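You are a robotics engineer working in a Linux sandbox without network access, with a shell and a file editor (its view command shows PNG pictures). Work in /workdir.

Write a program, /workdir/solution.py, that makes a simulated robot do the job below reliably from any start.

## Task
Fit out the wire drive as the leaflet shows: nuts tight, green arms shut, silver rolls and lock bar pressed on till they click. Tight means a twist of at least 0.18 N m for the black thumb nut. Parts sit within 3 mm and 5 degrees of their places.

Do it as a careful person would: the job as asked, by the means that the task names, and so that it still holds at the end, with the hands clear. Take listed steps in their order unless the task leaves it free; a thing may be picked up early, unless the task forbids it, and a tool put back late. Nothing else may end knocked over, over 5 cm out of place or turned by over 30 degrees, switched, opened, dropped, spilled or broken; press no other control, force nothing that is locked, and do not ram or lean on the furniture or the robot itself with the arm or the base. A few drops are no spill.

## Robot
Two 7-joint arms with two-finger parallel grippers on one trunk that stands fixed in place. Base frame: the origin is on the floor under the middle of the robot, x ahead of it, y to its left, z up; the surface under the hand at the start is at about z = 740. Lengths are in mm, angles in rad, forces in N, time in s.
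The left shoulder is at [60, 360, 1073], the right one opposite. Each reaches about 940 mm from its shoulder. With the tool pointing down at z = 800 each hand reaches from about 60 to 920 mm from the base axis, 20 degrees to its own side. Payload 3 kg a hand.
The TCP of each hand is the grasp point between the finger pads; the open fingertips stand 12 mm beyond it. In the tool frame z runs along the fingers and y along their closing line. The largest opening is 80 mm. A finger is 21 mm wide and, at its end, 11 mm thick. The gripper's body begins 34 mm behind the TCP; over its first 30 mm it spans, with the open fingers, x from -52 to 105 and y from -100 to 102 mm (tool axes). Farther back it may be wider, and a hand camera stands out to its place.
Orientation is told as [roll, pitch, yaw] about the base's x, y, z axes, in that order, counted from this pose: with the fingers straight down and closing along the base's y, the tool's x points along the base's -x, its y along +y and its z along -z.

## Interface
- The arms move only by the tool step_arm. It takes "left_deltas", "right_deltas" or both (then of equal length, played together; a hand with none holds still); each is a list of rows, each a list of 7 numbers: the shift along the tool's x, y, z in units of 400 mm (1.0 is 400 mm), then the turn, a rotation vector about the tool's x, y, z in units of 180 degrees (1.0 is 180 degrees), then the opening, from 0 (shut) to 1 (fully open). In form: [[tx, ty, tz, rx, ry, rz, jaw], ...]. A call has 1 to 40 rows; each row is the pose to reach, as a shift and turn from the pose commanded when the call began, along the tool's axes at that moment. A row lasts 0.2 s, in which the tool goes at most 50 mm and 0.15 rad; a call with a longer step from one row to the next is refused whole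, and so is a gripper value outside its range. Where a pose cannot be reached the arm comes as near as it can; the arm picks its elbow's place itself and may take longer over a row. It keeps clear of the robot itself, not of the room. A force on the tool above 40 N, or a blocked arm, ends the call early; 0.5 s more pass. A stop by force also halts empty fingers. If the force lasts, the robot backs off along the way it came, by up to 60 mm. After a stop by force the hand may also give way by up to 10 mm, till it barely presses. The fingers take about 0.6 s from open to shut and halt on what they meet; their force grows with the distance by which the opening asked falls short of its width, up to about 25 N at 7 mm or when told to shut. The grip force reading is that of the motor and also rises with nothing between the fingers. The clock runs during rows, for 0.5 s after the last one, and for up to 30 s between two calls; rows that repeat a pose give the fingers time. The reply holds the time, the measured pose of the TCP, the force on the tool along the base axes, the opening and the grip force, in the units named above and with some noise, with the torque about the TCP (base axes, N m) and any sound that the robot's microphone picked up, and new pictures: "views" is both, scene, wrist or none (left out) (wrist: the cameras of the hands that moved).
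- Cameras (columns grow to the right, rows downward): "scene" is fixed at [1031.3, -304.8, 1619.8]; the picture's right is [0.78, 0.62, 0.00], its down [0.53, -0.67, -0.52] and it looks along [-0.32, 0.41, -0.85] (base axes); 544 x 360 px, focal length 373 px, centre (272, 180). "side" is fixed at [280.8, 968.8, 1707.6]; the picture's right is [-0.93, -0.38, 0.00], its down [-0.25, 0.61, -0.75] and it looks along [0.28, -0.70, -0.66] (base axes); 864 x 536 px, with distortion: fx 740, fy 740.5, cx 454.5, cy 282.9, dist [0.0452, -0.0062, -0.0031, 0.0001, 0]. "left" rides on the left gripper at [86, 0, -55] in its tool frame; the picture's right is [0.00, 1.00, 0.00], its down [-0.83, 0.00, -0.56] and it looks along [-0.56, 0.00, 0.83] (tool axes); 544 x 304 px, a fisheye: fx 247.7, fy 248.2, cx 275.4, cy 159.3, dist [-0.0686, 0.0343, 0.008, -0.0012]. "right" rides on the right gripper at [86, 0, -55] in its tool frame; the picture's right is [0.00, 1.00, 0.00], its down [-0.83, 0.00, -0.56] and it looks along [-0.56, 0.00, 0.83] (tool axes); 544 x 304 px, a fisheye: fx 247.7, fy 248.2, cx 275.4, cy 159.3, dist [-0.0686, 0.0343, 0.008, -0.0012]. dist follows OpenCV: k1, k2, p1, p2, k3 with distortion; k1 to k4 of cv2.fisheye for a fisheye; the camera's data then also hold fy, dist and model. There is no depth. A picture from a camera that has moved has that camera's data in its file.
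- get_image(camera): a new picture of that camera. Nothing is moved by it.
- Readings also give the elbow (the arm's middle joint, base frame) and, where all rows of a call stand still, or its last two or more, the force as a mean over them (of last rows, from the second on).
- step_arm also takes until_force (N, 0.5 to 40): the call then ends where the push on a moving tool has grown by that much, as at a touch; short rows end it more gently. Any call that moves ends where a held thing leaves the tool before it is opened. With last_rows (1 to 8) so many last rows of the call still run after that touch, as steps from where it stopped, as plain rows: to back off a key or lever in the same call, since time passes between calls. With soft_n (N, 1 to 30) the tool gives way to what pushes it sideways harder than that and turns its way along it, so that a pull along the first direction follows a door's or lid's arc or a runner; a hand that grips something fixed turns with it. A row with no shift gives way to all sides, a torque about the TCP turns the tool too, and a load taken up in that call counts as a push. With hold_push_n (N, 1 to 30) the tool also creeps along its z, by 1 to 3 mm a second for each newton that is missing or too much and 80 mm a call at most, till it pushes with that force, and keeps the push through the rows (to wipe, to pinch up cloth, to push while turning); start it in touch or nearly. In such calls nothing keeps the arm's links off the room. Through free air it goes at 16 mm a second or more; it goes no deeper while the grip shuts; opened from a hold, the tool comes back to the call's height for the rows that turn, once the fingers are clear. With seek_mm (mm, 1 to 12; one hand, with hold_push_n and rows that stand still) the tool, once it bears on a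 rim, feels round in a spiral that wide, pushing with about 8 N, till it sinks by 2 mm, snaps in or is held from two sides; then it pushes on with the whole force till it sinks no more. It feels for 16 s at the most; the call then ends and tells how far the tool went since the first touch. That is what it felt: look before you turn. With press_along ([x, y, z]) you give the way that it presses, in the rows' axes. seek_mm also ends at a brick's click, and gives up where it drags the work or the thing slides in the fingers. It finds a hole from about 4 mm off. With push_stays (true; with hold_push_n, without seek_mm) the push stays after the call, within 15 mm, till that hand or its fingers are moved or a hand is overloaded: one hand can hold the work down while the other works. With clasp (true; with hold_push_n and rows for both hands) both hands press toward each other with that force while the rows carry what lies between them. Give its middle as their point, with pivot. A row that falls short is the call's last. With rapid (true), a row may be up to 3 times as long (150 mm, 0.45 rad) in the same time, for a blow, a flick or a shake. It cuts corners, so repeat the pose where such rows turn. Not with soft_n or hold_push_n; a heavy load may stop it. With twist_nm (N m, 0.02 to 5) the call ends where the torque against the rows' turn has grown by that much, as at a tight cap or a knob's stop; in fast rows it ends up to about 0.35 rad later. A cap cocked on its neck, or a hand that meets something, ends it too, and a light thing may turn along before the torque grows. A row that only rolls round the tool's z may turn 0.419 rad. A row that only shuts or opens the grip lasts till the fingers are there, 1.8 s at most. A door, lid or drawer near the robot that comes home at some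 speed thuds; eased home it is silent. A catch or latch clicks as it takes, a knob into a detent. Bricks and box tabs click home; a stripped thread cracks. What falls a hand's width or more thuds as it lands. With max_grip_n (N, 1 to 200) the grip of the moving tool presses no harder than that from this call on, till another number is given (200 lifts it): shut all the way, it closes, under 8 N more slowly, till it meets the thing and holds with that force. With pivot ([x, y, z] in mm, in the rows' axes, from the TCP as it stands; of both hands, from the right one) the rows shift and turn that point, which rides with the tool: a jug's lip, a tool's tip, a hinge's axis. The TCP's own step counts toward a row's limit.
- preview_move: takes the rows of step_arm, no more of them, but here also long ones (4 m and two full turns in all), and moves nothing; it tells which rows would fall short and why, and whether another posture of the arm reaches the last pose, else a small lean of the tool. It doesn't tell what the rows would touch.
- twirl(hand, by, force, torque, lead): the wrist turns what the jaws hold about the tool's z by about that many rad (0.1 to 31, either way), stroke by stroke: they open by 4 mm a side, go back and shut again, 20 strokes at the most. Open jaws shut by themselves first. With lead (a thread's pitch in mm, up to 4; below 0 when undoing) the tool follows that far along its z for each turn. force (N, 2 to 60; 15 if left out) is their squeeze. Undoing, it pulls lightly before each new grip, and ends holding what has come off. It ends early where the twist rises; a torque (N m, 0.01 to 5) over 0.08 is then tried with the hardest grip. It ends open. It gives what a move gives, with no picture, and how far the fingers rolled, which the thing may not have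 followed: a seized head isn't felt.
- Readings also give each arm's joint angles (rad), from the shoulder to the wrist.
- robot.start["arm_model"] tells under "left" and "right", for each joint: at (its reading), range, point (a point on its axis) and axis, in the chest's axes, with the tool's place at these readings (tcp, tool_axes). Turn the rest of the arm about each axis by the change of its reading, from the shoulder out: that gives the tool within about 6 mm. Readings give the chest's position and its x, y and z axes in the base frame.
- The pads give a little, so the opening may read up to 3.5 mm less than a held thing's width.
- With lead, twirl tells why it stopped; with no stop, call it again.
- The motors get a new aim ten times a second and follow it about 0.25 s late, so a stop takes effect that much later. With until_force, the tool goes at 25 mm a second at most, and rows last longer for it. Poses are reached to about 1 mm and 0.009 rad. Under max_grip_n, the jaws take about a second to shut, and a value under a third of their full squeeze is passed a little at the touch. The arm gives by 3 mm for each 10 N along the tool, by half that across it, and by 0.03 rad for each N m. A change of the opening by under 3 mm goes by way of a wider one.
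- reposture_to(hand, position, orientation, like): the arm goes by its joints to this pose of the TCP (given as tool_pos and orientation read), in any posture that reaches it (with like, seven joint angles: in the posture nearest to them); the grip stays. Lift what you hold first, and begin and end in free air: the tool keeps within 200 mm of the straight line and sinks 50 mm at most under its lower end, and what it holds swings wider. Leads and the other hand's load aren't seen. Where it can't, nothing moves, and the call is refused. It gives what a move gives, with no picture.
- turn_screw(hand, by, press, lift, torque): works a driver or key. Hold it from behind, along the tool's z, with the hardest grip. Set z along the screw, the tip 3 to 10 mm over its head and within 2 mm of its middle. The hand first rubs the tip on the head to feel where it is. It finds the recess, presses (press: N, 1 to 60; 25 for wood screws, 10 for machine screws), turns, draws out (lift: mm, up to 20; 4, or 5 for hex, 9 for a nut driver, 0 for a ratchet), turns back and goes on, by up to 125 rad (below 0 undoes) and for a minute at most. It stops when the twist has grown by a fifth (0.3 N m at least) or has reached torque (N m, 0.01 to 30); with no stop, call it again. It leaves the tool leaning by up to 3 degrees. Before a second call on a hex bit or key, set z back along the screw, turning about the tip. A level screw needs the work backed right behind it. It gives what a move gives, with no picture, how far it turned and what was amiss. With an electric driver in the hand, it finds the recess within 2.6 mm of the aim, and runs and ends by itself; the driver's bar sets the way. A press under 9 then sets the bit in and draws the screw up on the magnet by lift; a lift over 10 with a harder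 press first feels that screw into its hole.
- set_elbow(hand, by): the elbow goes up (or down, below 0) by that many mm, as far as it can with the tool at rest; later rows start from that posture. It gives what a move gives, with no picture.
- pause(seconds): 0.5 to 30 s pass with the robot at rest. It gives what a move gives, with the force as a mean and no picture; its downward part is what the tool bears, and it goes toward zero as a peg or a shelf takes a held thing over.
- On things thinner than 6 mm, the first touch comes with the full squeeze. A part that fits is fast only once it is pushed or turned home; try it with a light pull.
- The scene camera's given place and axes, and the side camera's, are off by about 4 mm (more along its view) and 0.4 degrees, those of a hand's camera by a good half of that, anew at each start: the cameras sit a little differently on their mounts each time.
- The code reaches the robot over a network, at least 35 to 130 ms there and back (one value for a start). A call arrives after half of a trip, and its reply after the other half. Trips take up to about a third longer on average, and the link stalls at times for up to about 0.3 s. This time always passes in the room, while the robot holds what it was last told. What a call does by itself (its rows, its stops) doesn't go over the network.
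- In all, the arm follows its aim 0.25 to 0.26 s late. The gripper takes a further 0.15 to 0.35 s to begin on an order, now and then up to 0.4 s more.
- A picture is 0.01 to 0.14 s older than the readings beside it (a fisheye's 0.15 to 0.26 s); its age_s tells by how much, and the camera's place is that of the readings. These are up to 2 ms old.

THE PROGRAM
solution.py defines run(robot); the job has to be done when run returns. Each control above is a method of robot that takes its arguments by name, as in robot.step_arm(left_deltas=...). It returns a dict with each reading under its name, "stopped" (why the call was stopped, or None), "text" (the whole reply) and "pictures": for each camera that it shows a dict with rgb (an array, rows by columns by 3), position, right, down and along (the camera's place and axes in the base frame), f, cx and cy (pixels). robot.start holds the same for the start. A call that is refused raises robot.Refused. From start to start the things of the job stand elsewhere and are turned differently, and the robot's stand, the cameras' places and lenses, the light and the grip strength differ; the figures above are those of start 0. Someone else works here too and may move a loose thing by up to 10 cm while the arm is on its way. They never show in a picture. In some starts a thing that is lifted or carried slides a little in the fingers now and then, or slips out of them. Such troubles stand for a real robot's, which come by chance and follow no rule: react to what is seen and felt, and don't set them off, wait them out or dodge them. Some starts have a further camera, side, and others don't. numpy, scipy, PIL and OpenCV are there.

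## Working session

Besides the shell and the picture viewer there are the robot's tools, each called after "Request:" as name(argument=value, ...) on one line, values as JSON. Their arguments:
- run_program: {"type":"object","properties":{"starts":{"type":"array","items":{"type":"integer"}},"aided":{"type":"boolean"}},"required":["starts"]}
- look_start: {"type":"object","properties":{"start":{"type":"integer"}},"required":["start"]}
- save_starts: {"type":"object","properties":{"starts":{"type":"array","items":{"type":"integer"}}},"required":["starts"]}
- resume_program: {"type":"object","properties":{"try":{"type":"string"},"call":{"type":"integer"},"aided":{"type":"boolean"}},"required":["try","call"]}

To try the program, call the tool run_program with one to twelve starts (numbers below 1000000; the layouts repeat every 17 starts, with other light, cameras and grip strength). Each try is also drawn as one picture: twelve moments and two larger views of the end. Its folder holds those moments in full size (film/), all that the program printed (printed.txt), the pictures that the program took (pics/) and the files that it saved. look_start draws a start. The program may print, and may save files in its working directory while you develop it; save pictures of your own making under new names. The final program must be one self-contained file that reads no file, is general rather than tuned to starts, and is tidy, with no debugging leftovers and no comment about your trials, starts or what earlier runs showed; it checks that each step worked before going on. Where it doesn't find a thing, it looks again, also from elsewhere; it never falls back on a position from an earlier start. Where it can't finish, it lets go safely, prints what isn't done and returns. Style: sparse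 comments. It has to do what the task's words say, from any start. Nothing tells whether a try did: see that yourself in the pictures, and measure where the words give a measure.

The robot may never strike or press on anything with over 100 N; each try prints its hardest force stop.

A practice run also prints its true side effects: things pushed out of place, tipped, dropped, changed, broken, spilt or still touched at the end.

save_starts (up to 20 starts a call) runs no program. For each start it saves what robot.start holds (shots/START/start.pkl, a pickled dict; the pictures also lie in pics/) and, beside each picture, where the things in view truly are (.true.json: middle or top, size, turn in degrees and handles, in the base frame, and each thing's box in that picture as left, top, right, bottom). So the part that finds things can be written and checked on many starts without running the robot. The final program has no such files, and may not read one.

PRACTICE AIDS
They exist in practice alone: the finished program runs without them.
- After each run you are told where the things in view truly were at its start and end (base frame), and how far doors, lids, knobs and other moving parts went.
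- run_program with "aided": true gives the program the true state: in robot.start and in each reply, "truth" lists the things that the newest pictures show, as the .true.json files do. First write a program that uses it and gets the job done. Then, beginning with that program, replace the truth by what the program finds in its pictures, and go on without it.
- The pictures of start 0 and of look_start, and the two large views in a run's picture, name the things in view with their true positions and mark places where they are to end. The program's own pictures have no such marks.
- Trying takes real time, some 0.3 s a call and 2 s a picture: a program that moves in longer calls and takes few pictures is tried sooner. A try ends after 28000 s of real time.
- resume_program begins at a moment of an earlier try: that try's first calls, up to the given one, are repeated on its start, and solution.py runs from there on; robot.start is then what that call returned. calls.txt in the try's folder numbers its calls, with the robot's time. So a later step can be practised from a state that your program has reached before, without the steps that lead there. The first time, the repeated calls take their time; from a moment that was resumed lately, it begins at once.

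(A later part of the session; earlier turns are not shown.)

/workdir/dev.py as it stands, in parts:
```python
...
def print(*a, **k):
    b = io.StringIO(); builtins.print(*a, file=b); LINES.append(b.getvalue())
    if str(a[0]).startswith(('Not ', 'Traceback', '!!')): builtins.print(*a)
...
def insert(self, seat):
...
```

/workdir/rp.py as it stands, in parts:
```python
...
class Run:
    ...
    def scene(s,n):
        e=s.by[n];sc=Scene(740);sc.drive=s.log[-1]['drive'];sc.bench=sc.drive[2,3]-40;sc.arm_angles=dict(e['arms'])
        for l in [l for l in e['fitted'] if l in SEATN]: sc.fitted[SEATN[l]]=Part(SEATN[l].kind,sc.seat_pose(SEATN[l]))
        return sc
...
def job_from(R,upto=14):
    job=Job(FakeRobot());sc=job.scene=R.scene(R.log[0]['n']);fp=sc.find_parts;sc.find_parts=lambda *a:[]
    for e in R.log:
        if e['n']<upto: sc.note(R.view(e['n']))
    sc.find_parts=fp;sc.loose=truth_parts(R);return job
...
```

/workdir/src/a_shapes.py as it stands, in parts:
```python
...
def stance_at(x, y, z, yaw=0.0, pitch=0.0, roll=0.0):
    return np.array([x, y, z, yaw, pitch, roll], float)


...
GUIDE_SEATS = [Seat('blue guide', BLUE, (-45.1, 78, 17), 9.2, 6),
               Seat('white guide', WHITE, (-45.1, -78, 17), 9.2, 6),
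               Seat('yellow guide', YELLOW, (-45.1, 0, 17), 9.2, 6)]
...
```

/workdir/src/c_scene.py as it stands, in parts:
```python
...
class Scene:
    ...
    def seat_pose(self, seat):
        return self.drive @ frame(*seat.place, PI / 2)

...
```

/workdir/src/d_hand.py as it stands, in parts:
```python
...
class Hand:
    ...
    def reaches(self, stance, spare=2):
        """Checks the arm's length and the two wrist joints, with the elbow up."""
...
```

Request:
run_program(starts=[212,213,215,216], aided=true)

```text
start 212: the program ran to its end; ended at 1389 s after 358 calls; force stops 0; side effects: none; picture: runs/029_start212/film.png
truly, at the start (base frame, mm): gold drive roll middle [659.0, 261.0, 746.0], turned -65.0 degrees; gold drive roll middle [680.0, 333.0, 746.0], turned -96.0 degrees; blue wire guide middle [853.0, 382.0, 757.0], turned -101.0 degrees; yellow wire guide middle [790.0, 369.0, 757.0], turned -123.0 degrees; white wire guide middle [830.0, 233.0, 757.0], turned -93.0 degrees; black thumb nut middle [764.0, 222.0, 752.0], turned -102.0 degrees; silver pressure roll middle [589.0, -116.0, 746.0], turned -100.0 degrees; black thumb nut middle [744.0, 294.0, 752.0], turned -78.0 degrees; silver pressure roll middle [671.0, -192.0, 746.0], turned -129.0 degrees; red lock bar middle [814.0, -181.0, 748.0], turned -90.0 degrees; right pressure arm middle [789.0, -12.0, 787.0], turned to 45.0 degrees (shut 0.0, open 45.0)
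truly, at the end (base frame, mm): gold drive roll middle [695.0, 86.0, 792.0], turned -114.0 degrees; gold drive roll middle [695.0, 14.0, 792.0], turned -136.0 degrees; blue wire guide middle [715.0, 128.0, 797.0], turned -90.0 degrees; yellow wire guide middle [715.0, 50.0, 797.0], turned -90.0 degrees; white wire guide middle [715.0, -28.0, 797.0], turned -90.0 degrees; black thumb nut middle [694.0, 14.0, 810.0], turned -165.0 degrees; silver pressure roll middle [736.0, 86.0, 792.0], turned -95.0 degrees; black thumb nut middle [694.0, 86.0, 810.0], turned -139.0 degrees; silver pressure roll middle [736.0, 14.0, 792.0], turned -78.0 degrees; red lock bar middle [779.0, 50.0, 812.0], turned -90.0 degrees
truly, parts that move: right pressure arm turns from 0 (shut) to 45 (open) degrees: 45 at the start, -0 to 45 on the way, 0 at the end; left pressure arm turns from 0 (shut) to 45 (open) degrees: 45 at the start, -0 to 45 on the way, 0.7 at the end
!! EVENT 20 fit>fit>insert>insert>go>travel>move [691. 100. 839.] stopped in row 13 (left hand): the held thing left the tool; the comma [('gold drive roll', [668.0, 214.0, 746.0], -73.0, 0), ('gold drive roll', [680.0, 333.0, 746.0], -96.0, 0)]
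!! EX 29 gold 668 214 745 t0 s0.88 e1 t0
!! EX 35 gold 668 214 745 t0 s0.91 e1 t0
!! EVENT 50 fit>fit>insert>insert>go>travel>move [680. 318. 835.] stopped in row 7 (left hand): the held thing left the tool; the comman [('gold drive roll', [695.0, 86.0, 792.0], -114.0, 0), ('gold drive roll', [678.0, 331.0, 746.0], -96.0, 0)]
!! EX 59 gold 677 330 745 t0 s0.93 e1 t0
!! EX 65 gold 677 331 745 t0 s0.93 e1 t0
!! TORQUE 0.05 [-137.0] [-138.0] 0.000:-0.12 -0.005:-0.05 -0.008:-0.03 -0.015:0.01 -0.021:-0.02 -0.026:0.03 -0.031:0.15 -0.036:0.10 -0.043:-0.02 -0.049:0.11 -0.056:0.12
!! TORQUE 0.09 [-163.0] [-164.0] -0.005:-0.06 -0.007:-0.27 -0.012:0.12 -0.017:-0.18 -0.024:0.12 -0.029:0.12 -0.035:-0.21 -0.040:-0.12 -0.047:0.23 -0.052:0.03 -0.057:-0.01
!! FLIP 195 left silver roll
!! EVENT 196 fit>fit>set_down>set_down>go>travel>move [613.  -4. 808.] stopped in row 9 (left hand): the held thing left the tool; the comman [('silver pressure roll', [587.0, -123.0, 746.0], -99.0, 0), ('silver pressure roll', [671.0, -192.0, 746.0], -129.0, 0)]
!! EX 206 silver 587 -122 745 t0 s0.84 e1 t0
!! EX 215 silver 587 -122 745 t0 s0.76 e1 t0
!! EVENT 221 fit>fit>insert>insert>go>travel>move [675.  -3. 845.] stopped in row 12 (left hand): the held thing left the tool; the comma [('silver pressure roll', [614.0, -82.0, 746.0], -90.0, 0), ('silver pressure roll', [671.0, -192.0, 746.0], -129.0, 0)]
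!! EX 231 silver 614 -82 745 t0 s0.83 e1 t0
!! EX 240 silver 614 -82 745 t0 s0.81 e1 t0
!! EVENT 246 fit>fit>insert>insert>go>travel>move [648. -40. 847.] stopped in row 7 (left hand): the held thing left the tool; the comman [('silver pressure roll', [615.0, -87.0, 746.0], -91.0, 0), ('silver pressure roll', [671.0, -192.0, 746.0], -129.0, 0)]
!! EX 256 silver 614 -86 745 t0 s0.80 e1 t0
!! EX 265 silver 614 -86 745 t0 s0.80 e1 t0
!! EVENT 294 fit>fit>insert>insert>go>travel>move [ 641. -130.  845.] stopped in row 8 (left hand): the held thing left the tool; the comman [('silver pressure roll', [736.0, 86.0, 792.0], -94.0, 0), ('silver pressure roll', [606.0, -170.0, 746.0], -128.0, 0)]
!! EX 304 silver 605 -169 745 t0 s0.82 e1 t0
!! EX 313 silver 605 -169 745 t0 s0.81 e1 t0
cpu 186 wall 1060 pics 150

start 213: the program ran to its end; ended at 1256 s after 291 calls; force stops 0; side effects: none; picture: runs/029_start213/film.png
truly, at the start (base frame, mm): gold drive roll middle [617.0, 179.0, 746.0], turned -91.0 degrees; gold drive roll middle [703.0, 376.0, 746.0], turned -78.0 degrees; blue wire guide middle [794.0, 360.0, 757.0], turned -90.0 degrees; yellow wire guide middle [784.0, 241.0, 757.0], turned -100.0 degrees; white wire guide middle [861.0, 286.0, 757.0], turned -85.0 degrees; black thumb nut middle [817.0, 185.0, 752.0], turned -72.0 degrees; silver pressure roll middle [688.0, -129.0, 746.0], turned -80.0 degrees; black thumb nut middle [674.0, 295.0, 752.0], turned -115.0 degrees; silver pressure roll middle [633.0, -246.0, 746.0], turned -111.0 degrees; red lock bar middle [883.0, -206.0, 748.0], turned -56.0 degrees; right pressure arm middle [789.0, -12.0, 787.0], turned to 45.0 degrees (shut 0.0, open 45.0); left pressure arm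 middle [789.0, 112.0, 787.0], turned to 45.0 degrees (shut 0.0, open 45.0)
truly, at the end (base frame, mm): gold drive roll middle [695.0, 86.0, 792.0], turned -130.0 degrees; gold drive roll middle [695.0, 14.0, 792.0], turned -118.0 degrees; blue wire guide middle [715.0, 128.0, 797.0], turned -90.0 degrees; yellow wire guide middle [715.0, 50.0, 797.0], turned -90.0 degrees; white wire guide middle [715.0, -28.0, 797.0], turned -90.0 degrees; black thumb nut middle [694.0, 14.0, 810.0], turned -132.0 degrees; silver pressure roll middle [736.0, 86.0, 792.0], turned -140.0 degrees; black thumb nut middle [694.0, 86.0, 810.0], turned -174.0 degrees; silver pressure roll middle [678.0, 324.0, 760.0], turned 151.0 degrees; red lock bar middle [883.0, -206.0, 748.0], turned -56.0 degrees
truly, parts that move: right pressure arm turns from 0 (shut) to 45 (open) degrees: 45 at the start, -0 to 45 on the way, -0 at the end; left pressure arm turns from 0 (shut) to 45 (open) degrees: 45 at the start, -0 to 45 on the way, 0.3 at the end
!! TORQUE 0.05 [-170.0] [-173.0] 0.000:0.04 -0.007:0.19 -0.013:0.00 -0.017:-0.12 -0.023:0.05 -0.028:0.18 -0.034:0.26 -0.039:-0.02 -0.044:0.14 -0.051:-0.05 -0.058:0.26
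!! TORQUE 0.08 [-130.0] [-132.0] -0.003:0.02 -0.009:0.01 -0.014:0.17 -0.019:0.22 -0.024:0.19 -0.030:-0.13 -0.034:0.29 -0.040:0.18 -0.045:0.02 -0.050:0.26 -0.055:-0.14
!! FLIP 184 right silver roll
!! SET 188 l silver 667 316 t180
!! EX 195 silver 669 316 745 t0 s0.76 e0 t0
!! SET 203 l silver 676 326 t90
Not done: right silver roll, lock bar; no silver roll was found within reach
cpu 189 wall 966 pics 133

start 215: the program ran to its end; ended at 1194 s after 267 calls; force stops 0; side effects: none; picture: runs/029_start215/film.png
truly, at the start (base frame, mm): gold drive roll middle [594.0, 221.0, 746.0], turned -53.0 degrees; gold drive roll middle [646.0, 376.0, 746.0], turned -57.0 degrees; blue wire guide middle [724.0, 355.0, 757.0], turned -56.0 degrees; yellow wire guide middle [775.0, 234.0, 757.0], turned -57.0 degrees; white wire guide middle [768.0, 301.0, 757.0], turned -88.0 degrees; black thumb nut middle [674.0, 265.0, 752.0], turned -56.0 degrees; silver pressure roll middle [652.0, -146.0, 746.0], turned -100.0 degrees; black thumb nut middle [837.0, 198.0, 752.0], turned -63.0 degrees; silver pressure roll middle [651.0, -229.0, 746.0], turned -120.0 degrees; red lock bar middle [790.0, -231.0, 748.0], turned -93.0 degrees; right pressure arm middle [789.0, -12.0, 787.0], turned to 45.0 degrees (shut 0.0, open 45.0); left pressure arm middle [789.0, 112.0, 787.0], turned to 45.0 degrees (shut 0.0, open 45.0)
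truly, at the end (base frame, mm): gold drive roll middle [695.0, 86.0, 792.0], turned -93.0 degrees; gold drive roll middle [694.0, 14.0, 792.0], turned -98.0 degrees; blue wire guide middle [715.0, 128.0, 797.0], turned -90.0 degrees; yellow wire guide middle [715.0, 50.0, 797.0], turned -90.0 degrees; white wire guide middle [715.0, -28.0, 797.0], turned -90.0 degrees; black thumb nut middle [695.0, 86.0, 810.0], turned -111.0 degrees; silver pressure roll middle [735.0, 86.0, 792.0], turned -50.0 degrees; black thumb nut middle [695.0, 14.0, 810.0], turned -79.0 degrees; silver pressure roll middle [677.0, 321.0, 760.0], turned 130.0 degrees; red lock bar middle [790.0, -231.0, 748.0], turned -93.0 degrees
truly, parts that move: right pressure arm turns from 0 (shut) to 45 (open) degrees: 45 at the start, -0 to 45 on the way, -0 at the end; left pressure arm turns from 0 (shut) to 45 (open) degrees: 45 at the start, -0 to 45 on the way, -0 at the end
!! TORQUE -0.11 [-111.0] [-111.0] -0.007:0.10 -0.011:0.17 -0.013:0.10 -0.020:0.16 -0.027:0.15 -0.036:0.12 -0.038:0.00 -0.047:0.10 -0.054:0.10 -0.056:0.02 -0.064:0.11
!! TORQUE 0.1 [-77.0] [-79.0] 0.000:-0.18 -0.003:0.01 -0.008:0.13 -0.013:0.06 -0.019:0.07 -0.024:0.06 -0.033:0.07 -0.038:0.04 -0.043:0.06 -0.048:0.20 -0.054:0.24
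!! FLIP 165 right silver roll
!! SET 169 l silver 670 317 t180
!! EX 176 silver 670 318 745 t0 s0.85 e1 t0
!! SET 184 l silver 679 321 t90
!! EX 191 silver 677 321 759 t90 s0.33 e1 t90
Not done: right silver roll, lock bar; no silver roll was found within reach
cpu 184 wall 933 pics 120

start 216: the program ran to its end; ended at 1098 s after 244 calls; force stops 0; side effects: none; picture: runs/029_start216/film.png
truly, at the start (base frame, mm): gold drive roll middle [638.0, 239.0, 746.0], turned -122.0 degrees; gold drive roll middle [612.0, 307.0, 746.0], turned -83.0 degrees; blue wire guide middle [820.0, 389.0, 757.0], turned -98.0 degrees; yellow wire guide middle [767.0, 315.0, 757.0], turned -80.0 degrees; white wire guide middle [801.0, 267.0, 757.0], turned -117.0 degrees; black thumb nut middle [739.0, 271.0, 752.0], turned -85.0 degrees; silver pressure roll middle [615.0, -164.0, 746.0], turned -75.0 degrees; black thumb nut middle [714.0, 356.0, 752.0], turned -78.0 degrees; silver pressure roll middle [716.0, -233.0, 746.0], turned -115.0 degrees; red lock bar middle [832.0, -196.0, 748.0], turned -88.0 degrees; right pressure arm middle [789.0, -12.0, 787.0], turned to 45.0 degrees (shut 0.0, open 45.0); left pressure arm middle [789.0, 112.0, 787.0], turned to 45.0 degrees (shut 0.0, open 45.0)
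truly, at the end (base frame, mm): gold drive roll middle [695.0, 86.0, 792.0], turned -162.0 degrees; gold drive roll middle [695.0, 14.0, 792.0], turned -123.0 degrees; blue wire guide middle [715.0, 128.0, 797.0], turned -90.0 degrees; yellow wire guide middle [715.0, 50.0, 797.0], turned -90.0 degrees; white wire guide middle [715.0, -28.0, 797.0], turned -90.0 degrees; black thumb nut middle [694.0, 14.0, 810.0], turned -127.0 degrees; silver pressure roll middle [736.0, 86.0, 792.0], turned -24.0 degrees; black thumb nut middle [695.0, 86.0, 810.0], turned -134.0 degrees; silver pressure roll middle [736.0, 14.0, 792.0], turned -136.0 degrees; red lock bar middle [779.0, 50.0, 812.0], turned -90.0 degrees
truly, parts that move: right pressure arm turns from 0 (shut) to 45 (open) degrees: 45 at the start, -0 to 45 on the way, 0 at the end; left pressure arm turns from 0 (shut) to 45 (open) degrees: 45 at the start, -0 to 45 on the way, 0.5 at the end
!! TORQUE 0.01 [-133.0] [-134.0] 0.000:0.02 -0.006:0.12 -0.013:0.09 -0.013:0.02 -0.018:0.15 -0.026:0.12 -0.032:0.14 -0.037:0.12 -0.042:0.12 -0.048:0.15 -0.054:0.14
!! TORQUE 0.02 [-127.0] [-127.0] 0.000:-0.10 -0.007:0.17 -0.013:0.03 -0.019:-0.01 -0.026:0.18 -0.028:-0.04 -0.035:0.18 -0.042:0.00 -0.049:-0.01 -0.054:0.02 -0.061:0.02
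!! FLIP 167 right silver roll
!! SET 171 l silver 671 317 t180
!! EX 178 silver 671 318 744 t0 s0.81 e1 t0
!! SET 186 l silver 676 326 t90
!! EX 192 silver 676 323 758 t90 s0.38 e2 t90
!! SET 200 l silver 687 334 t0
!! EX 206 silver 686 332 744 t0 s0.82 e1 t180
!! SLID 211 silver pressure roll off(tool) [-0.3 -0.1 -1.5] tilt 180
cpu 154 wall 862 pics 85
```

```bash
cd /workdir; grep -h "tighten {" runs/029_start216/log.txt | cut -c1-60; grep -h "insert>go" runs/029_start216/log.txt | cut -c1-150 | head -8; sed -n '38,46p' runs/029_start216/calls.txt; cat > solution.py <<'EOF'
import numpy as np
def run(robot):
    def nut():
        t = robot.get_image(camera='left')['truth']; t = t['things'] if isinstance(t, dict) else t
        return [(q['yaw'], q['centre'][2]) for q in t if 'nut' in q['name'] and q['centre'][2] > 800]
    def still(n, jaw): return robot.step_arm(left_deltas=[[0,0,0,0,0,0,jaw]]*n)
    print(robot.start['text'][-200:], nut())
    print('free', [still(2, .52)['left_ft_torque'][2] for _ in range(6)])
    still(6, 0)
    total = 0
    for k in range(22):
        R = [still(1, 0) for _ in range(12)]; T = np.array([r['left_ft_torque'][2] for r in R])
        print('%.2f yaw %.3f T %.3f sd %.3f F' % (total, R[-1]['left_orientation'][2], T.mean(), T.std()), R[-1]['left_wrist_force'], nut(), [l for r in R for l in r['text'].split('\n') if l.startswith('heard')])
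        if abs(T.mean()) > 0.9: break
        d = 0.02 if k < 6 else 0.06
        r = robot.step_arm(left_deltas=[[0,0,0,0,0,d*j/4/np.pi,0] for j in range(1,5)]); total += d
        for l in r['text'].split('\n'):
            if l.startswith(('heard', 'stopped')): print(l)
EOF
```

```text
#44 211 l fit>fit>tighten>tighten {'by': 31, 'force': 15, 't
#46 275 l fit>fit>tighten>tighten {'by': 31, 'force': 15, 't
#48 312 l fit>fit>tighten>tighten {'by': 31, 'force': 15, 't
#72 419 l fit>fit>tighten>tighten {'by': 31, 'force': 15, 't
#74 482 l fit>fit>tighten>tighten {'by': 31, 'force': 15, 't
#76 543 l fit>fit>tighten>tighten {'by': 31, 'force': 15, 't
#78 592 l fit>fit>tighten>tighten {'by': 31, 'force': 15, 't
#20 92 l fit>fit>insert>insert>go>travel>move {'views': 'wrist'} p[695.2, 85.4, 839.8] o[-0.002, 0.0, -1.562] j38.6 F[0.3, 0.0, -1.2]  
#30 116 l fit>fit>insert>insert>go>travel>move {'views': 'wrist'} p[695.0, 13.9, 837.6] o[-0.004, -0.002, -1.566] j38.5 F[0.2, 0.1, -1.3]  
#40 140 l fit>fit>insert>insert>go>travel>move {'views': 'wrist'} p[694.8, 86.7, 852.2] o[0.0, 0.0, -1.569] j26.8 F[-0.9, -0.5, -0.5]  
#68 349 l fit>fit>insert>insert>go>travel>move {'views': 'wrist'} p[694.1, 13.8, 851.3] o[0.0, -0.005, -1.564] j26.6 F[-1.3, -0.1, 0.1]  
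#98 629 l fit>fit>insert>insert>go>travel>move {'views': 'wrist'} p[716.5, 127.7, 831.7] o[-0.005, 0.0, -1.573] j11.1 F[-0.6, 0.5, -0.3]  
#108 651 l fit>fit>insert>insert>go>travel>move {'views': 'wrist'} p[714.5, -27.6, 830.0] o[0.0, -0.002, -1.566] j11.2 F[-0.4, 0.2, -1.4]  
#120 676 l fit>fit>insert>insert>go>travel>move {'views': 'wrist'} p[714.5, 48.4, 828.9] o[0.0, 0.0, -1.567] j11.6 F[-0.9, 0.2, 0.1]  
#145 749 l fit>fit>insert>insert>go>travel>move {'views': 'wrist'} p[739.4, 86.9, 825.9] o[0.0, 0.0, 0.005] j39.0 F[-0.2, -0.2, -1.2]  
38 135.4 s step_arm
39 136.8 s step_arm
40 140.5 s step_arm
41 144.1 s step_arm
42 145.5 s step_arm
43 146.3 s step_arm
44 211.1 s twirl
45 212.1 s step_arm
46 274.8 s twirl
```

Request:
resume_program(try="029_start216", call=48, aided=true)

```text
start 216: the program ran to its end; ended at 557 s after 316 calls; force stops 0; side effects: roll nut is still touched; picture: runs/030_start216/film.png
truly, at the start (base frame, mm): gold drive roll middle [638.0, 239.0, 746.0], turned -122.0 degrees; gold drive roll middle [612.0, 307.0, 746.0], turned -83.0 degrees; blue wire guide middle [820.0, 389.0, 757.0], turned -98.0 degrees; yellow wire guide middle [767.0, 315.0, 757.0], turned -80.0 degrees; white wire guide middle [801.0, 267.0, 757.0], turned -117.0 degrees; black thumb nut middle [739.0, 271.0, 752.0], turned -85.0 degrees; silver pressure roll middle [615.0, -164.0, 746.0], turned -75.0 degrees; black thumb nut middle [714.0, 356.0, 752.0], turned -78.0 degrees; silver pressure roll middle [716.0, -233.0, 746.0], turned -115.0 degrees; red lock bar middle [832.0, -196.0, 748.0], turned -88.0 degrees; right pressure arm middle [789.0, -12.0, 787.0], turned to 45.0 degrees (shut 0.0, open 45.0); left pressure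 arm middle [789.0, 112.0, 787.0], turned to 45.0 degrees (shut 0.0, open 45.0)
truly, at the end (base frame, mm): gold drive roll middle [695.0, 86.0, 792.0], turned -162.0 degrees; gold drive roll middle [695.0, 14.0, 792.0], turned -123.0 degrees; blue wire guide middle [820.0, 389.0, 757.0], turned -98.0 degrees; yellow wire guide middle [767.0, 315.0, 757.0], turned -80.0 degrees; white wire guide middle [801.0, 267.0, 757.0], turned -117.0 degrees; black thumb nut middle [739.0, 271.0, 752.0], turned -85.0 degrees; silver pressure roll middle [615.0, -164.0, 746.0], turned -75.0 degrees; black thumb nut middle [695.0, 86.0, 810.0], turned -138.0 degrees; silver pressure roll middle [716.0, -233.0, 746.0], turned -115.0 degrees; red lock bar middle [832.0, -196.0, 748.0], turned -88.0 degrees; left pressure arm middle [789.0, 112.0, 787.0], turned to 45.0 degrees (shut 0.0, open 45.0); right pressure arm middle [789.0, -12.0, 787.0], turned to 45.0 degrees (shut 0.0, open 45.0); leaflet middle [1059.0, 76.0, 873.0], turned -99.0 degrees
truly, parts that move: right pressure arm turns from 0 (shut) to 45 (open) degrees: 45 at the start, 45 to 45 on the way, 45 at the end; left pressure arm turns from 0 (shut) to 45 (open) degrees: 45 at the start, 45 to 45 on the way, 45 at the end
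95.8]
chest position: [-0.1, -0.1, 1073.2]
chest axes: [[1.0, 0.0, 0.0], [0.0, 1.0, 0.0], [0.0, 0.0, 1.0]]
fingers rolled: 3.665
strokes: 4
stopped: the twist at the wrist rose to the torque asked for [(-131.0, 810.0)]
free [0.01, 0.01, -0.02, 0.0, 0.02, -0.01]
0.00 yaw -1.747 T 0.010 sd 0.042 F [-0.8, 1.4, 1.0] [(-131.0, 810.0)] []
0.02 yaw -1.766 T 0.058 sd 0.036 F [-0.7, 0.3, -0.7] [(-132.0, 810.0)] []
0.04 yaw -1.786 T 0.062 sd 0.047 F [0.2, 0.5, 0.4] [(-132.0, 810.0)] []
0.06 yaw -1.805 T 0.087 sd 0.064 F [1.9, -0.3, -1.0] [(-133.0, 810.0)] []
0.08 yaw -1.826 T 0.093 sd 0.045 F [0.8, -1.7, 0.3] [(-134.0, 810.0)] []
0.10 yaw -1.846 T 0.064 sd 0.053 F [1.4, 0.1, -0.4] [(-134.0, 810.0)] []
0.12 yaw -1.867 T 0.066 sd 0.036 F [2.6, -4.9, 0.6] [(-134.0, 810.0)] []
0.18 yaw -1.925 T 0.067 sd 0.048 F [3.1, 2.5, 0.1] [(-135.0, 810.0)] []
0.24 yaw -1.991 T -0.003 sd 0.042 F [1.1, -1.8, -2.9] [(-135.0, 810.0)] []
0.30 yaw -2.049 T -0.004 sd 0.040 F [0.4, -1.7, -2.5] [(-135.0, 810.0)] []
0.36 yaw -2.109 T -0.008 sd 0.046 F [6.0, -2.2, 0.2] [(-135.0, 810.0)] []
0.42 yaw -2.167 T 0.093 sd 0.036 F [-1.1, 1.5, 3.2] [(-135.0, 810.0)] []
0.48 yaw -2.227 T 0.101 sd 0.039 F [-0.5, -2.9, 0.7] [(-136.0, 810.0)] []
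0.54 yaw -2.288 T 0.076 sd 0.027 F [0.3, 1.6, 3.5] [(-136.0, 810.0)] []
0.60 yaw -2.347 T 0.038 sd 0.041 F [1.9, -0.5, -0.3] [(-137.0, 810.0)] []
0.66 yaw -2.408 T 0.014 sd 0.053 F [-3.3, 0.9, 1.1] [(-137.0, 810.0)] []
0.72 yaw -2.468 T -0.019 sd 0.048 F [-3.1, 1.3, 0.4] [(-137.0, 810.0)] []
0.78 yaw -2.534 T -0.069 sd 0.039 F [1.8, -0.7, 0.6] [(-137.0, 810.0)] []
0.84 yaw -2.588 T 0.002 sd 0.046 F [-1.3, 1.3, -0.1] [(-137.0, 810.0)] []
0.90 yaw -2.653 T 0.065 sd 0.049 F [2.9, 0.3, 1.7] [(-137.0, 810.0)] []
0.96 yaw -2.709 T 0.051 sd 0.051 F [1.5, -1.0, -0.4] [(-137.0, 810.0)] []
1.02 yaw -2.770 T 0.023 sd 0.060 F [-1.6, 1.4, 1.1] [(-137.0, 810.0)] []
```

```bash
cd /workdir; cat > solution.py <<'EOF'
import numpy as np
def run(robot):
    def nut():
        t = robot.get_image(camera='left')['truth']; t = t['things'] if isinstance(t, dict) else t
        return [(q['yaw'], q['centre'][2]) for q in t if 'nut' in q['name'] and q['centre'][2] > 800]
    print(nut())
    for force, tq in [(3, 0.04), (3, 0.04), (6, 0.07), (15, 0.1), (15, 0.14), (15, 0.18), (15, 0.22), (15, 0.27), (15, 0.27), (15, 0.32), (15, 0.38), (15, 0.45), (15, 0.55), (15, 0.7), (15, 1.0)]:
        r = robot.twirl(hand='left', by=5, force=force, torque=tq, lead=1.0)
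        print(force, tq, nut(), r['left_tool_pos'][2], [l[:110] for l in r['text'].split('\n') if l.startswith(('heard', 'stopped', 'fingers', 'strokes'))])
EOF
```

```text
(no output)
```

Request:
resume_program(try="029_start216", call=47, aided=true)

```text
start 216: the program ran to its end; ended at 651 s after 31 calls; force stops 0; side effects: none; picture: runs/031_start216/film.png
truly, at the start (base frame, mm): gold drive roll middle [638.0, 239.0, 746.0], turned -122.0 degrees; gold drive roll middle [612.0, 307.0, 746.0], turned -83.0 degrees; blue wire guide middle [820.0, 389.0, 757.0], turned -98.0 degrees; yellow wire guide middle [767.0, 315.0, 757.0], turned -80.0 degrees; white wire guide middle [801.0, 267.0, 757.0], turned -117.0 degrees; black thumb nut middle [739.0, 271.0, 752.0], turned -85.0 degrees; silver pressure roll middle [615.0, -164.0, 746.0], turned -75.0 degrees; black thumb nut middle [714.0, 356.0, 752.0], turned -78.0 degrees; silver pressure roll middle [716.0, -233.0, 746.0], turned -115.0 degrees; red lock bar middle [832.0, -196.0, 748.0], turned -88.0 degrees; right pressure arm middle [789.0, -12.0, 787.0], turned to 45.0 degrees (shut 0.0, open 45.0); left pressure arm middle [789.0, 112.0, 787.0], turned to 45.0 degrees (shut 0.0, open 45.0)
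truly, at the end (base frame, mm): gold drive roll middle [695.0, 86.0, 792.0], turned -162.0 degrees; gold drive roll middle [695.0, 14.0, 792.0], turned -123.0 degrees; blue wire guide middle [820.0, 389.0, 757.0], turned -98.0 degrees; yellow wire guide middle [767.0, 315.0, 757.0], turned -80.0 degrees; white wire guide middle [801.0, 267.0, 757.0], turned -117.0 degrees; black thumb nut middle [739.0, 271.0, 752.0], turned -85.0 degrees; silver pressure roll middle [615.0, -164.0, 746.0], turned -75.0 degrees; black thumb nut middle [694.0, 86.0, 810.0], turned -139.0 degrees; silver pressure roll middle [716.0, -233.0, 746.0], turned -115.0 degrees; red lock bar middle [832.0, -196.0, 748.0], turned -88.0 degrees; left pressure arm middle [789.0, 112.0, 787.0], turned to 45.0 degrees (shut 0.0, open 45.0); right pressure arm middle [789.0, -12.0, 787.0], turned to 45.0 degrees (shut 0.0, open 45.0); leaflet middle [1059.0, 76.0, 873.0], turned -99.0 degrees
truly, parts that move: right pressure arm turns from 0 (shut) to 45 (open) degrees: 45 at the start, 45 to 45 on the way, 45 at the end; left pressure arm turns from 0 (shut) to 45 (open) degrees: 45 at the start, 45 to 45 on the way, 45 at the end
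[(89.0, 811.0)]
3 0.04 [(-105.0, 810.0)] 822.3 ['fingers rolled: 3.508', 'strokes: 7', 'stopped: the twist at the wrist rose to the torque asked for']
3 0.04 [(-110.0, 810.0)] 822.1 ['fingers rolled: 0.052', 'strokes: 2', 'stopped: the twist at the wrist rose to the torque asked for']
6 0.07 [(-112.0, 810.0)] 822.0 ['fingers rolled: 0.035', 'strokes: 2', 'stopped: the twist at the wrist rose to the torque asked for']
15 0.1 [(-117.0, 810.0)] 821.9 ['fingers rolled: 0.035', 'strokes: 2', 'stopped: the twist at the wrist rose to the torque asked for']
15 0.14 [(-125.0, 810.0)] 822.2 ['fingers rolled: 0.035', 'strokes: 2', 'stopped: the twist at the wrist rose to the torque asked for']
15 0.18 [(-129.0, 810.0)] 822.3 ['fingers rolled: 0.035', 'strokes: 2', 'stopped: the twist at the wrist rose to the torque asked for']
15 0.22 [(-133.0, 810.0)] 823.7 ['fingers rolled: 4.992', 'strokes: 3']
15 0.27 [(-134.0, 810.0)] 824.1 ['fingers rolled: 4.992', 'strokes: 3']
15 0.27 [(-135.0, 810.0)] 825.1 ['fingers rolled: 4.992', 'strokes: 3']
15 0.32 [(-136.0, 810.0)] 825.1 ['fingers rolled: 3.752', 'strokes: 4', 'stopped: the twist at the wrist rose to the torque asked for']
15 0.38 [(-137.0, 810.0)] 825.4 ['fingers rolled: 4.992', 'strokes: 3']
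15 0.45 [(-137.0, 810.0)] 826.7 ['fingers rolled: 4.992', 'strokes: 3']
15 0.55 [(-138.0, 810.0)] 826.5 ['fingers rolled: 4.992', 'strokes: 3']
15 0.7 [(-138.0, 810.0)] 826.8 ['fingers rolled: 4.992', 'strokes: 3']
15 1.0 [(-139.0, 810.0)] 827.1 ['fingers rolled: 4.992', 'strokes: 5']
```

```bash
cd /workdir; cat > solution.py <<'EOF'
import numpy as np
def run(robot):
    def nut():
        t = robot.get_image(camera='left')['truth']; t = t['things'] if isinstance(t, dict) else t
        return [q['yaw'] for q in t if 'nut' in q['name'] and q['centre'][2] > 800]
    def rows(n, d, jaw, dz=0, **k): return robot.step_arm(left_deltas=[[0,0,dz/400,0,0,d*j/np.pi,jaw] for j in range(1,n+1)], **k)
    def heard(r): return [l[:70] for l in r['text'].split('\n') if l.startswith(('heard', 'stopped'))]
    print(nut(), robot.start['left_tool_pos'], robot.start['left_orientation'])
    rows(9, -0.3, .52)
    def stroke(n, d, label, dz=0):
        if dz: rows(2, 0, .52, dz)
        r = rows(6, 0, 0); g = r['left_gripper_force'], r['left_opening']
        out = []
        for _ in range(3):
            r = rows(n, d, 0); T = [r['left_ft_torque'][2]] + [rows(1, 0, 0)['left_ft_torque'][2] for _ in range(2)]
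            out.append((nut(), T, heard(r)))
        print(label, g, r['left_tool_pos'], r['left_wrist_force'], out)
        rows(3, 0, .52); m = int(abs(3 * n * d) / 0.3) + 1; rows(m, -3 * n * d / m, .52)
    stroke(2, 0.4, 'fast')
    stroke(8, 0.1, 'medium')
    stroke(32, 0.025, 'slow')
    stroke(40, 0.008, 'very slow')
    stroke(8, 0.1, 'medium low', 4)
    stroke(32, 0.025, 'slow low')
    r = robot.twirl(hand='left', by=8, force=60, torque=0.6); print('twirl60', nut(), heard(r))
EOF
```

```text
(no output)
```

Request:
resume_program(try="029_start216", call=48, aided=true)

```text
start 216: the program ran to its end; ended at 486 s after 95 calls; force stops 0; side effects: none; picture: runs/032_start216/film.png
truly, at the start (base frame, mm): gold drive roll middle [638.0, 239.0, 746.0], turned -122.0 degrees; gold drive roll middle [612.0, 307.0, 746.0], turned -83.0 degrees; blue wire guide middle [820.0, 389.0, 757.0], turned -98.0 degrees; yellow wire guide middle [767.0, 315.0, 757.0], turned -80.0 degrees; white wire guide middle [801.0, 267.0, 757.0], turned -117.0 degrees; black thumb nut middle [739.0, 271.0, 752.0], turned -85.0 degrees; silver pressure roll middle [615.0, -164.0, 746.0], turned -75.0 degrees; black thumb nut middle [714.0, 356.0, 752.0], turned -78.0 degrees; silver pressure roll middle [716.0, -233.0, 746.0], turned -115.0 degrees; red lock bar middle [832.0, -196.0, 748.0], turned -88.0 degrees; right pressure arm middle [789.0, -12.0, 787.0], turned to 45.0 degrees (shut 0.0, open 45.0); left pressure arm middle [789.0, 112.0, 787.0], turned to 45.0 degrees (shut 0.0, open 45.0)
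truly, at the end (base frame, mm): gold drive roll middle [695.0, 86.0, 792.0], turned -162.0 degrees; gold drive roll middle [695.0, 14.0, 792.0], turned -123.0 degrees; blue wire guide middle [820.0, 389.0, 757.0], turned -98.0 degrees; yellow wire guide middle [767.0, 315.0, 757.0], turned -80.0 degrees; white wire guide middle [801.0, 267.0, 757.0], turned -117.0 degrees; black thumb nut middle [739.0, 271.0, 752.0], turned -85.0 degrees; silver pressure roll middle [615.0, -164.0, 746.0], turned -75.0 degrees; black thumb nut middle [694.0, 86.0, 810.0], turned -148.0 degrees; silver pressure roll middle [716.0, -233.0, 746.0], turned -115.0 degrees; red lock bar middle [832.0, -196.0, 748.0], turned -88.0 degrees; left pressure arm middle [789.0, 112.0, 787.0], turned to 45.0 degrees (shut 0.0, open 45.0); right pressure arm middle [789.0, -12.0, 787.0], turned to 45.0 degrees (shut 0.0, open 45.0); leaflet middle [1059.0, 76.0, 873.0], turned -99.0 degrees
truly, parts that move: right pressure arm turns from 0 (shut) to 45 (open) degrees: 45 at the start, 45 to 45 on the way, 45 at the end; left pressure arm turns from 0 (shut) to 45 (open) degrees: 45 at the start, 45 to 45 on the way, 45 at the end
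[-131.0] [694.5, 85.7, 822.5] [-0.002, 0.002, -1.749]
fast (27.0, 26.6) [694.8, 85.7, 823.3] [0.2, 1.0, 1.1] [([-137.0], [0.24, 0.12, 0.04], []), ([-137.0], [-0.02, -0.05, 0.13], []), ([-137.0], [0.1, -0.07, 0.06], [])]
medium (27.1, 26.5) [694.5, 85.4, 822.5] [-0.7, -1.2, 3.2] [([-137.0], [0.25, 0.02, 0.13], []), ([-138.0], [0.29, 0.25, -0.02], []), ([-138.0], [0.23, 0.08, -0.02], [])]
slow (27.1, 26.4) [694.4, 85.9, 822.6] [1.3, 0.0, -0.5] [([-139.0], [0.25, 0.1, 0.02], []), ([-140.0], [0.11, 0.15, 0.16], []), ([-141.0], [0.2, 0.08, -0.02], [])]
very slow (27.4, 26.4) [694.2, 86.0, 822.2] [-0.2, 0.6, 1.1] [([-142.0], [0.05, 0.03, 0.13], []), ([-142.0], [0.22, 0.07, 0.21], []), ([-143.0], [0.34, 0.14, 0.0], [])]
medium low (26.8, 26.8) [694.3, 86.0, 818.6] [-1.2, 0.7, 1.2] [([-143.0], [0.16, -0.01, 0.07], []), ([-143.0], [0.15, 0.0, 0.15], []), ([-144.0], [0.15, 0.17, 0.1], [])]
slow low (27.3, 26.6) [694.4, 85.7, 818.6] [1.9, -0.4, -0.4] [([-144.0], [0.14, -0.02, -0.01], []), ([-145.0], [0.18, 0.04, -0.07], []), ([-146.0], [0.11, -0.03, -0.12], [])]
twirl60 [-148.0] []
```

```bash
cd /workdir; export OMP_NUM_THREADS=1 OPENBLAS_NUM_THREADS=1; cat > /tmp/t.py <<'EOF'
import sys;sys.path.insert(0,'/workdir')
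from rp import *
R=Run('029_start216');job=job_from(R);h=job.left
print(h.joint_ranges[6])
for e in R.log:
    if e['load'] and 'guide' in e['load'][0] and 'insert' in e['where']: print(e['n'],(e['tool']@e['load'][1])[:3,0])
print(job.scene.seat_pose(GUIDE_SEATS[0])[:3,0],[h.reaches(stance_at(715,128,809,y)) for y in (-1.57,1.57)])
for e in R.log:
    if e['load'] and 'guide' in e['load'][0]: print(e['n'],e['where'][-30:],e['load'][1][:3,0])
EOF
python3 /tmp/t.py; grep -n "SAW.*blue" runs/029_start216/log.txt | tail -1 | cut -c1-200; grep -n "'yaw' in" -A2 runs/029_start216/solution.py
```

```text
[-3.64774, 2.07694]
98 [-0. -1. -0.]
108 [ 0. -1.  0.]
120 [ 0. -1.  0.]
[-0.  1.  0.] [np.True_, np.False_]
98 t>insert>insert>go>travel>move [-1. -0.  0.]
108 t>insert>insert>go>travel>move [-1. -0. -0.]
120 t>insert>insert>go>travel>move [-1. -0.  0.]
136:   SAW blue [820.1 388.9] s0.78 e[ 0.1 -0.1] -0d
1752:    if 'yaw' in MODES and not seat.kind.round and seat not in DONE:
1753-        load.pose = load.pose @ frame(yaw=PI)
1754-    if 'flip' in MODES and seat.label in FLIP and seat not in DONE:
```

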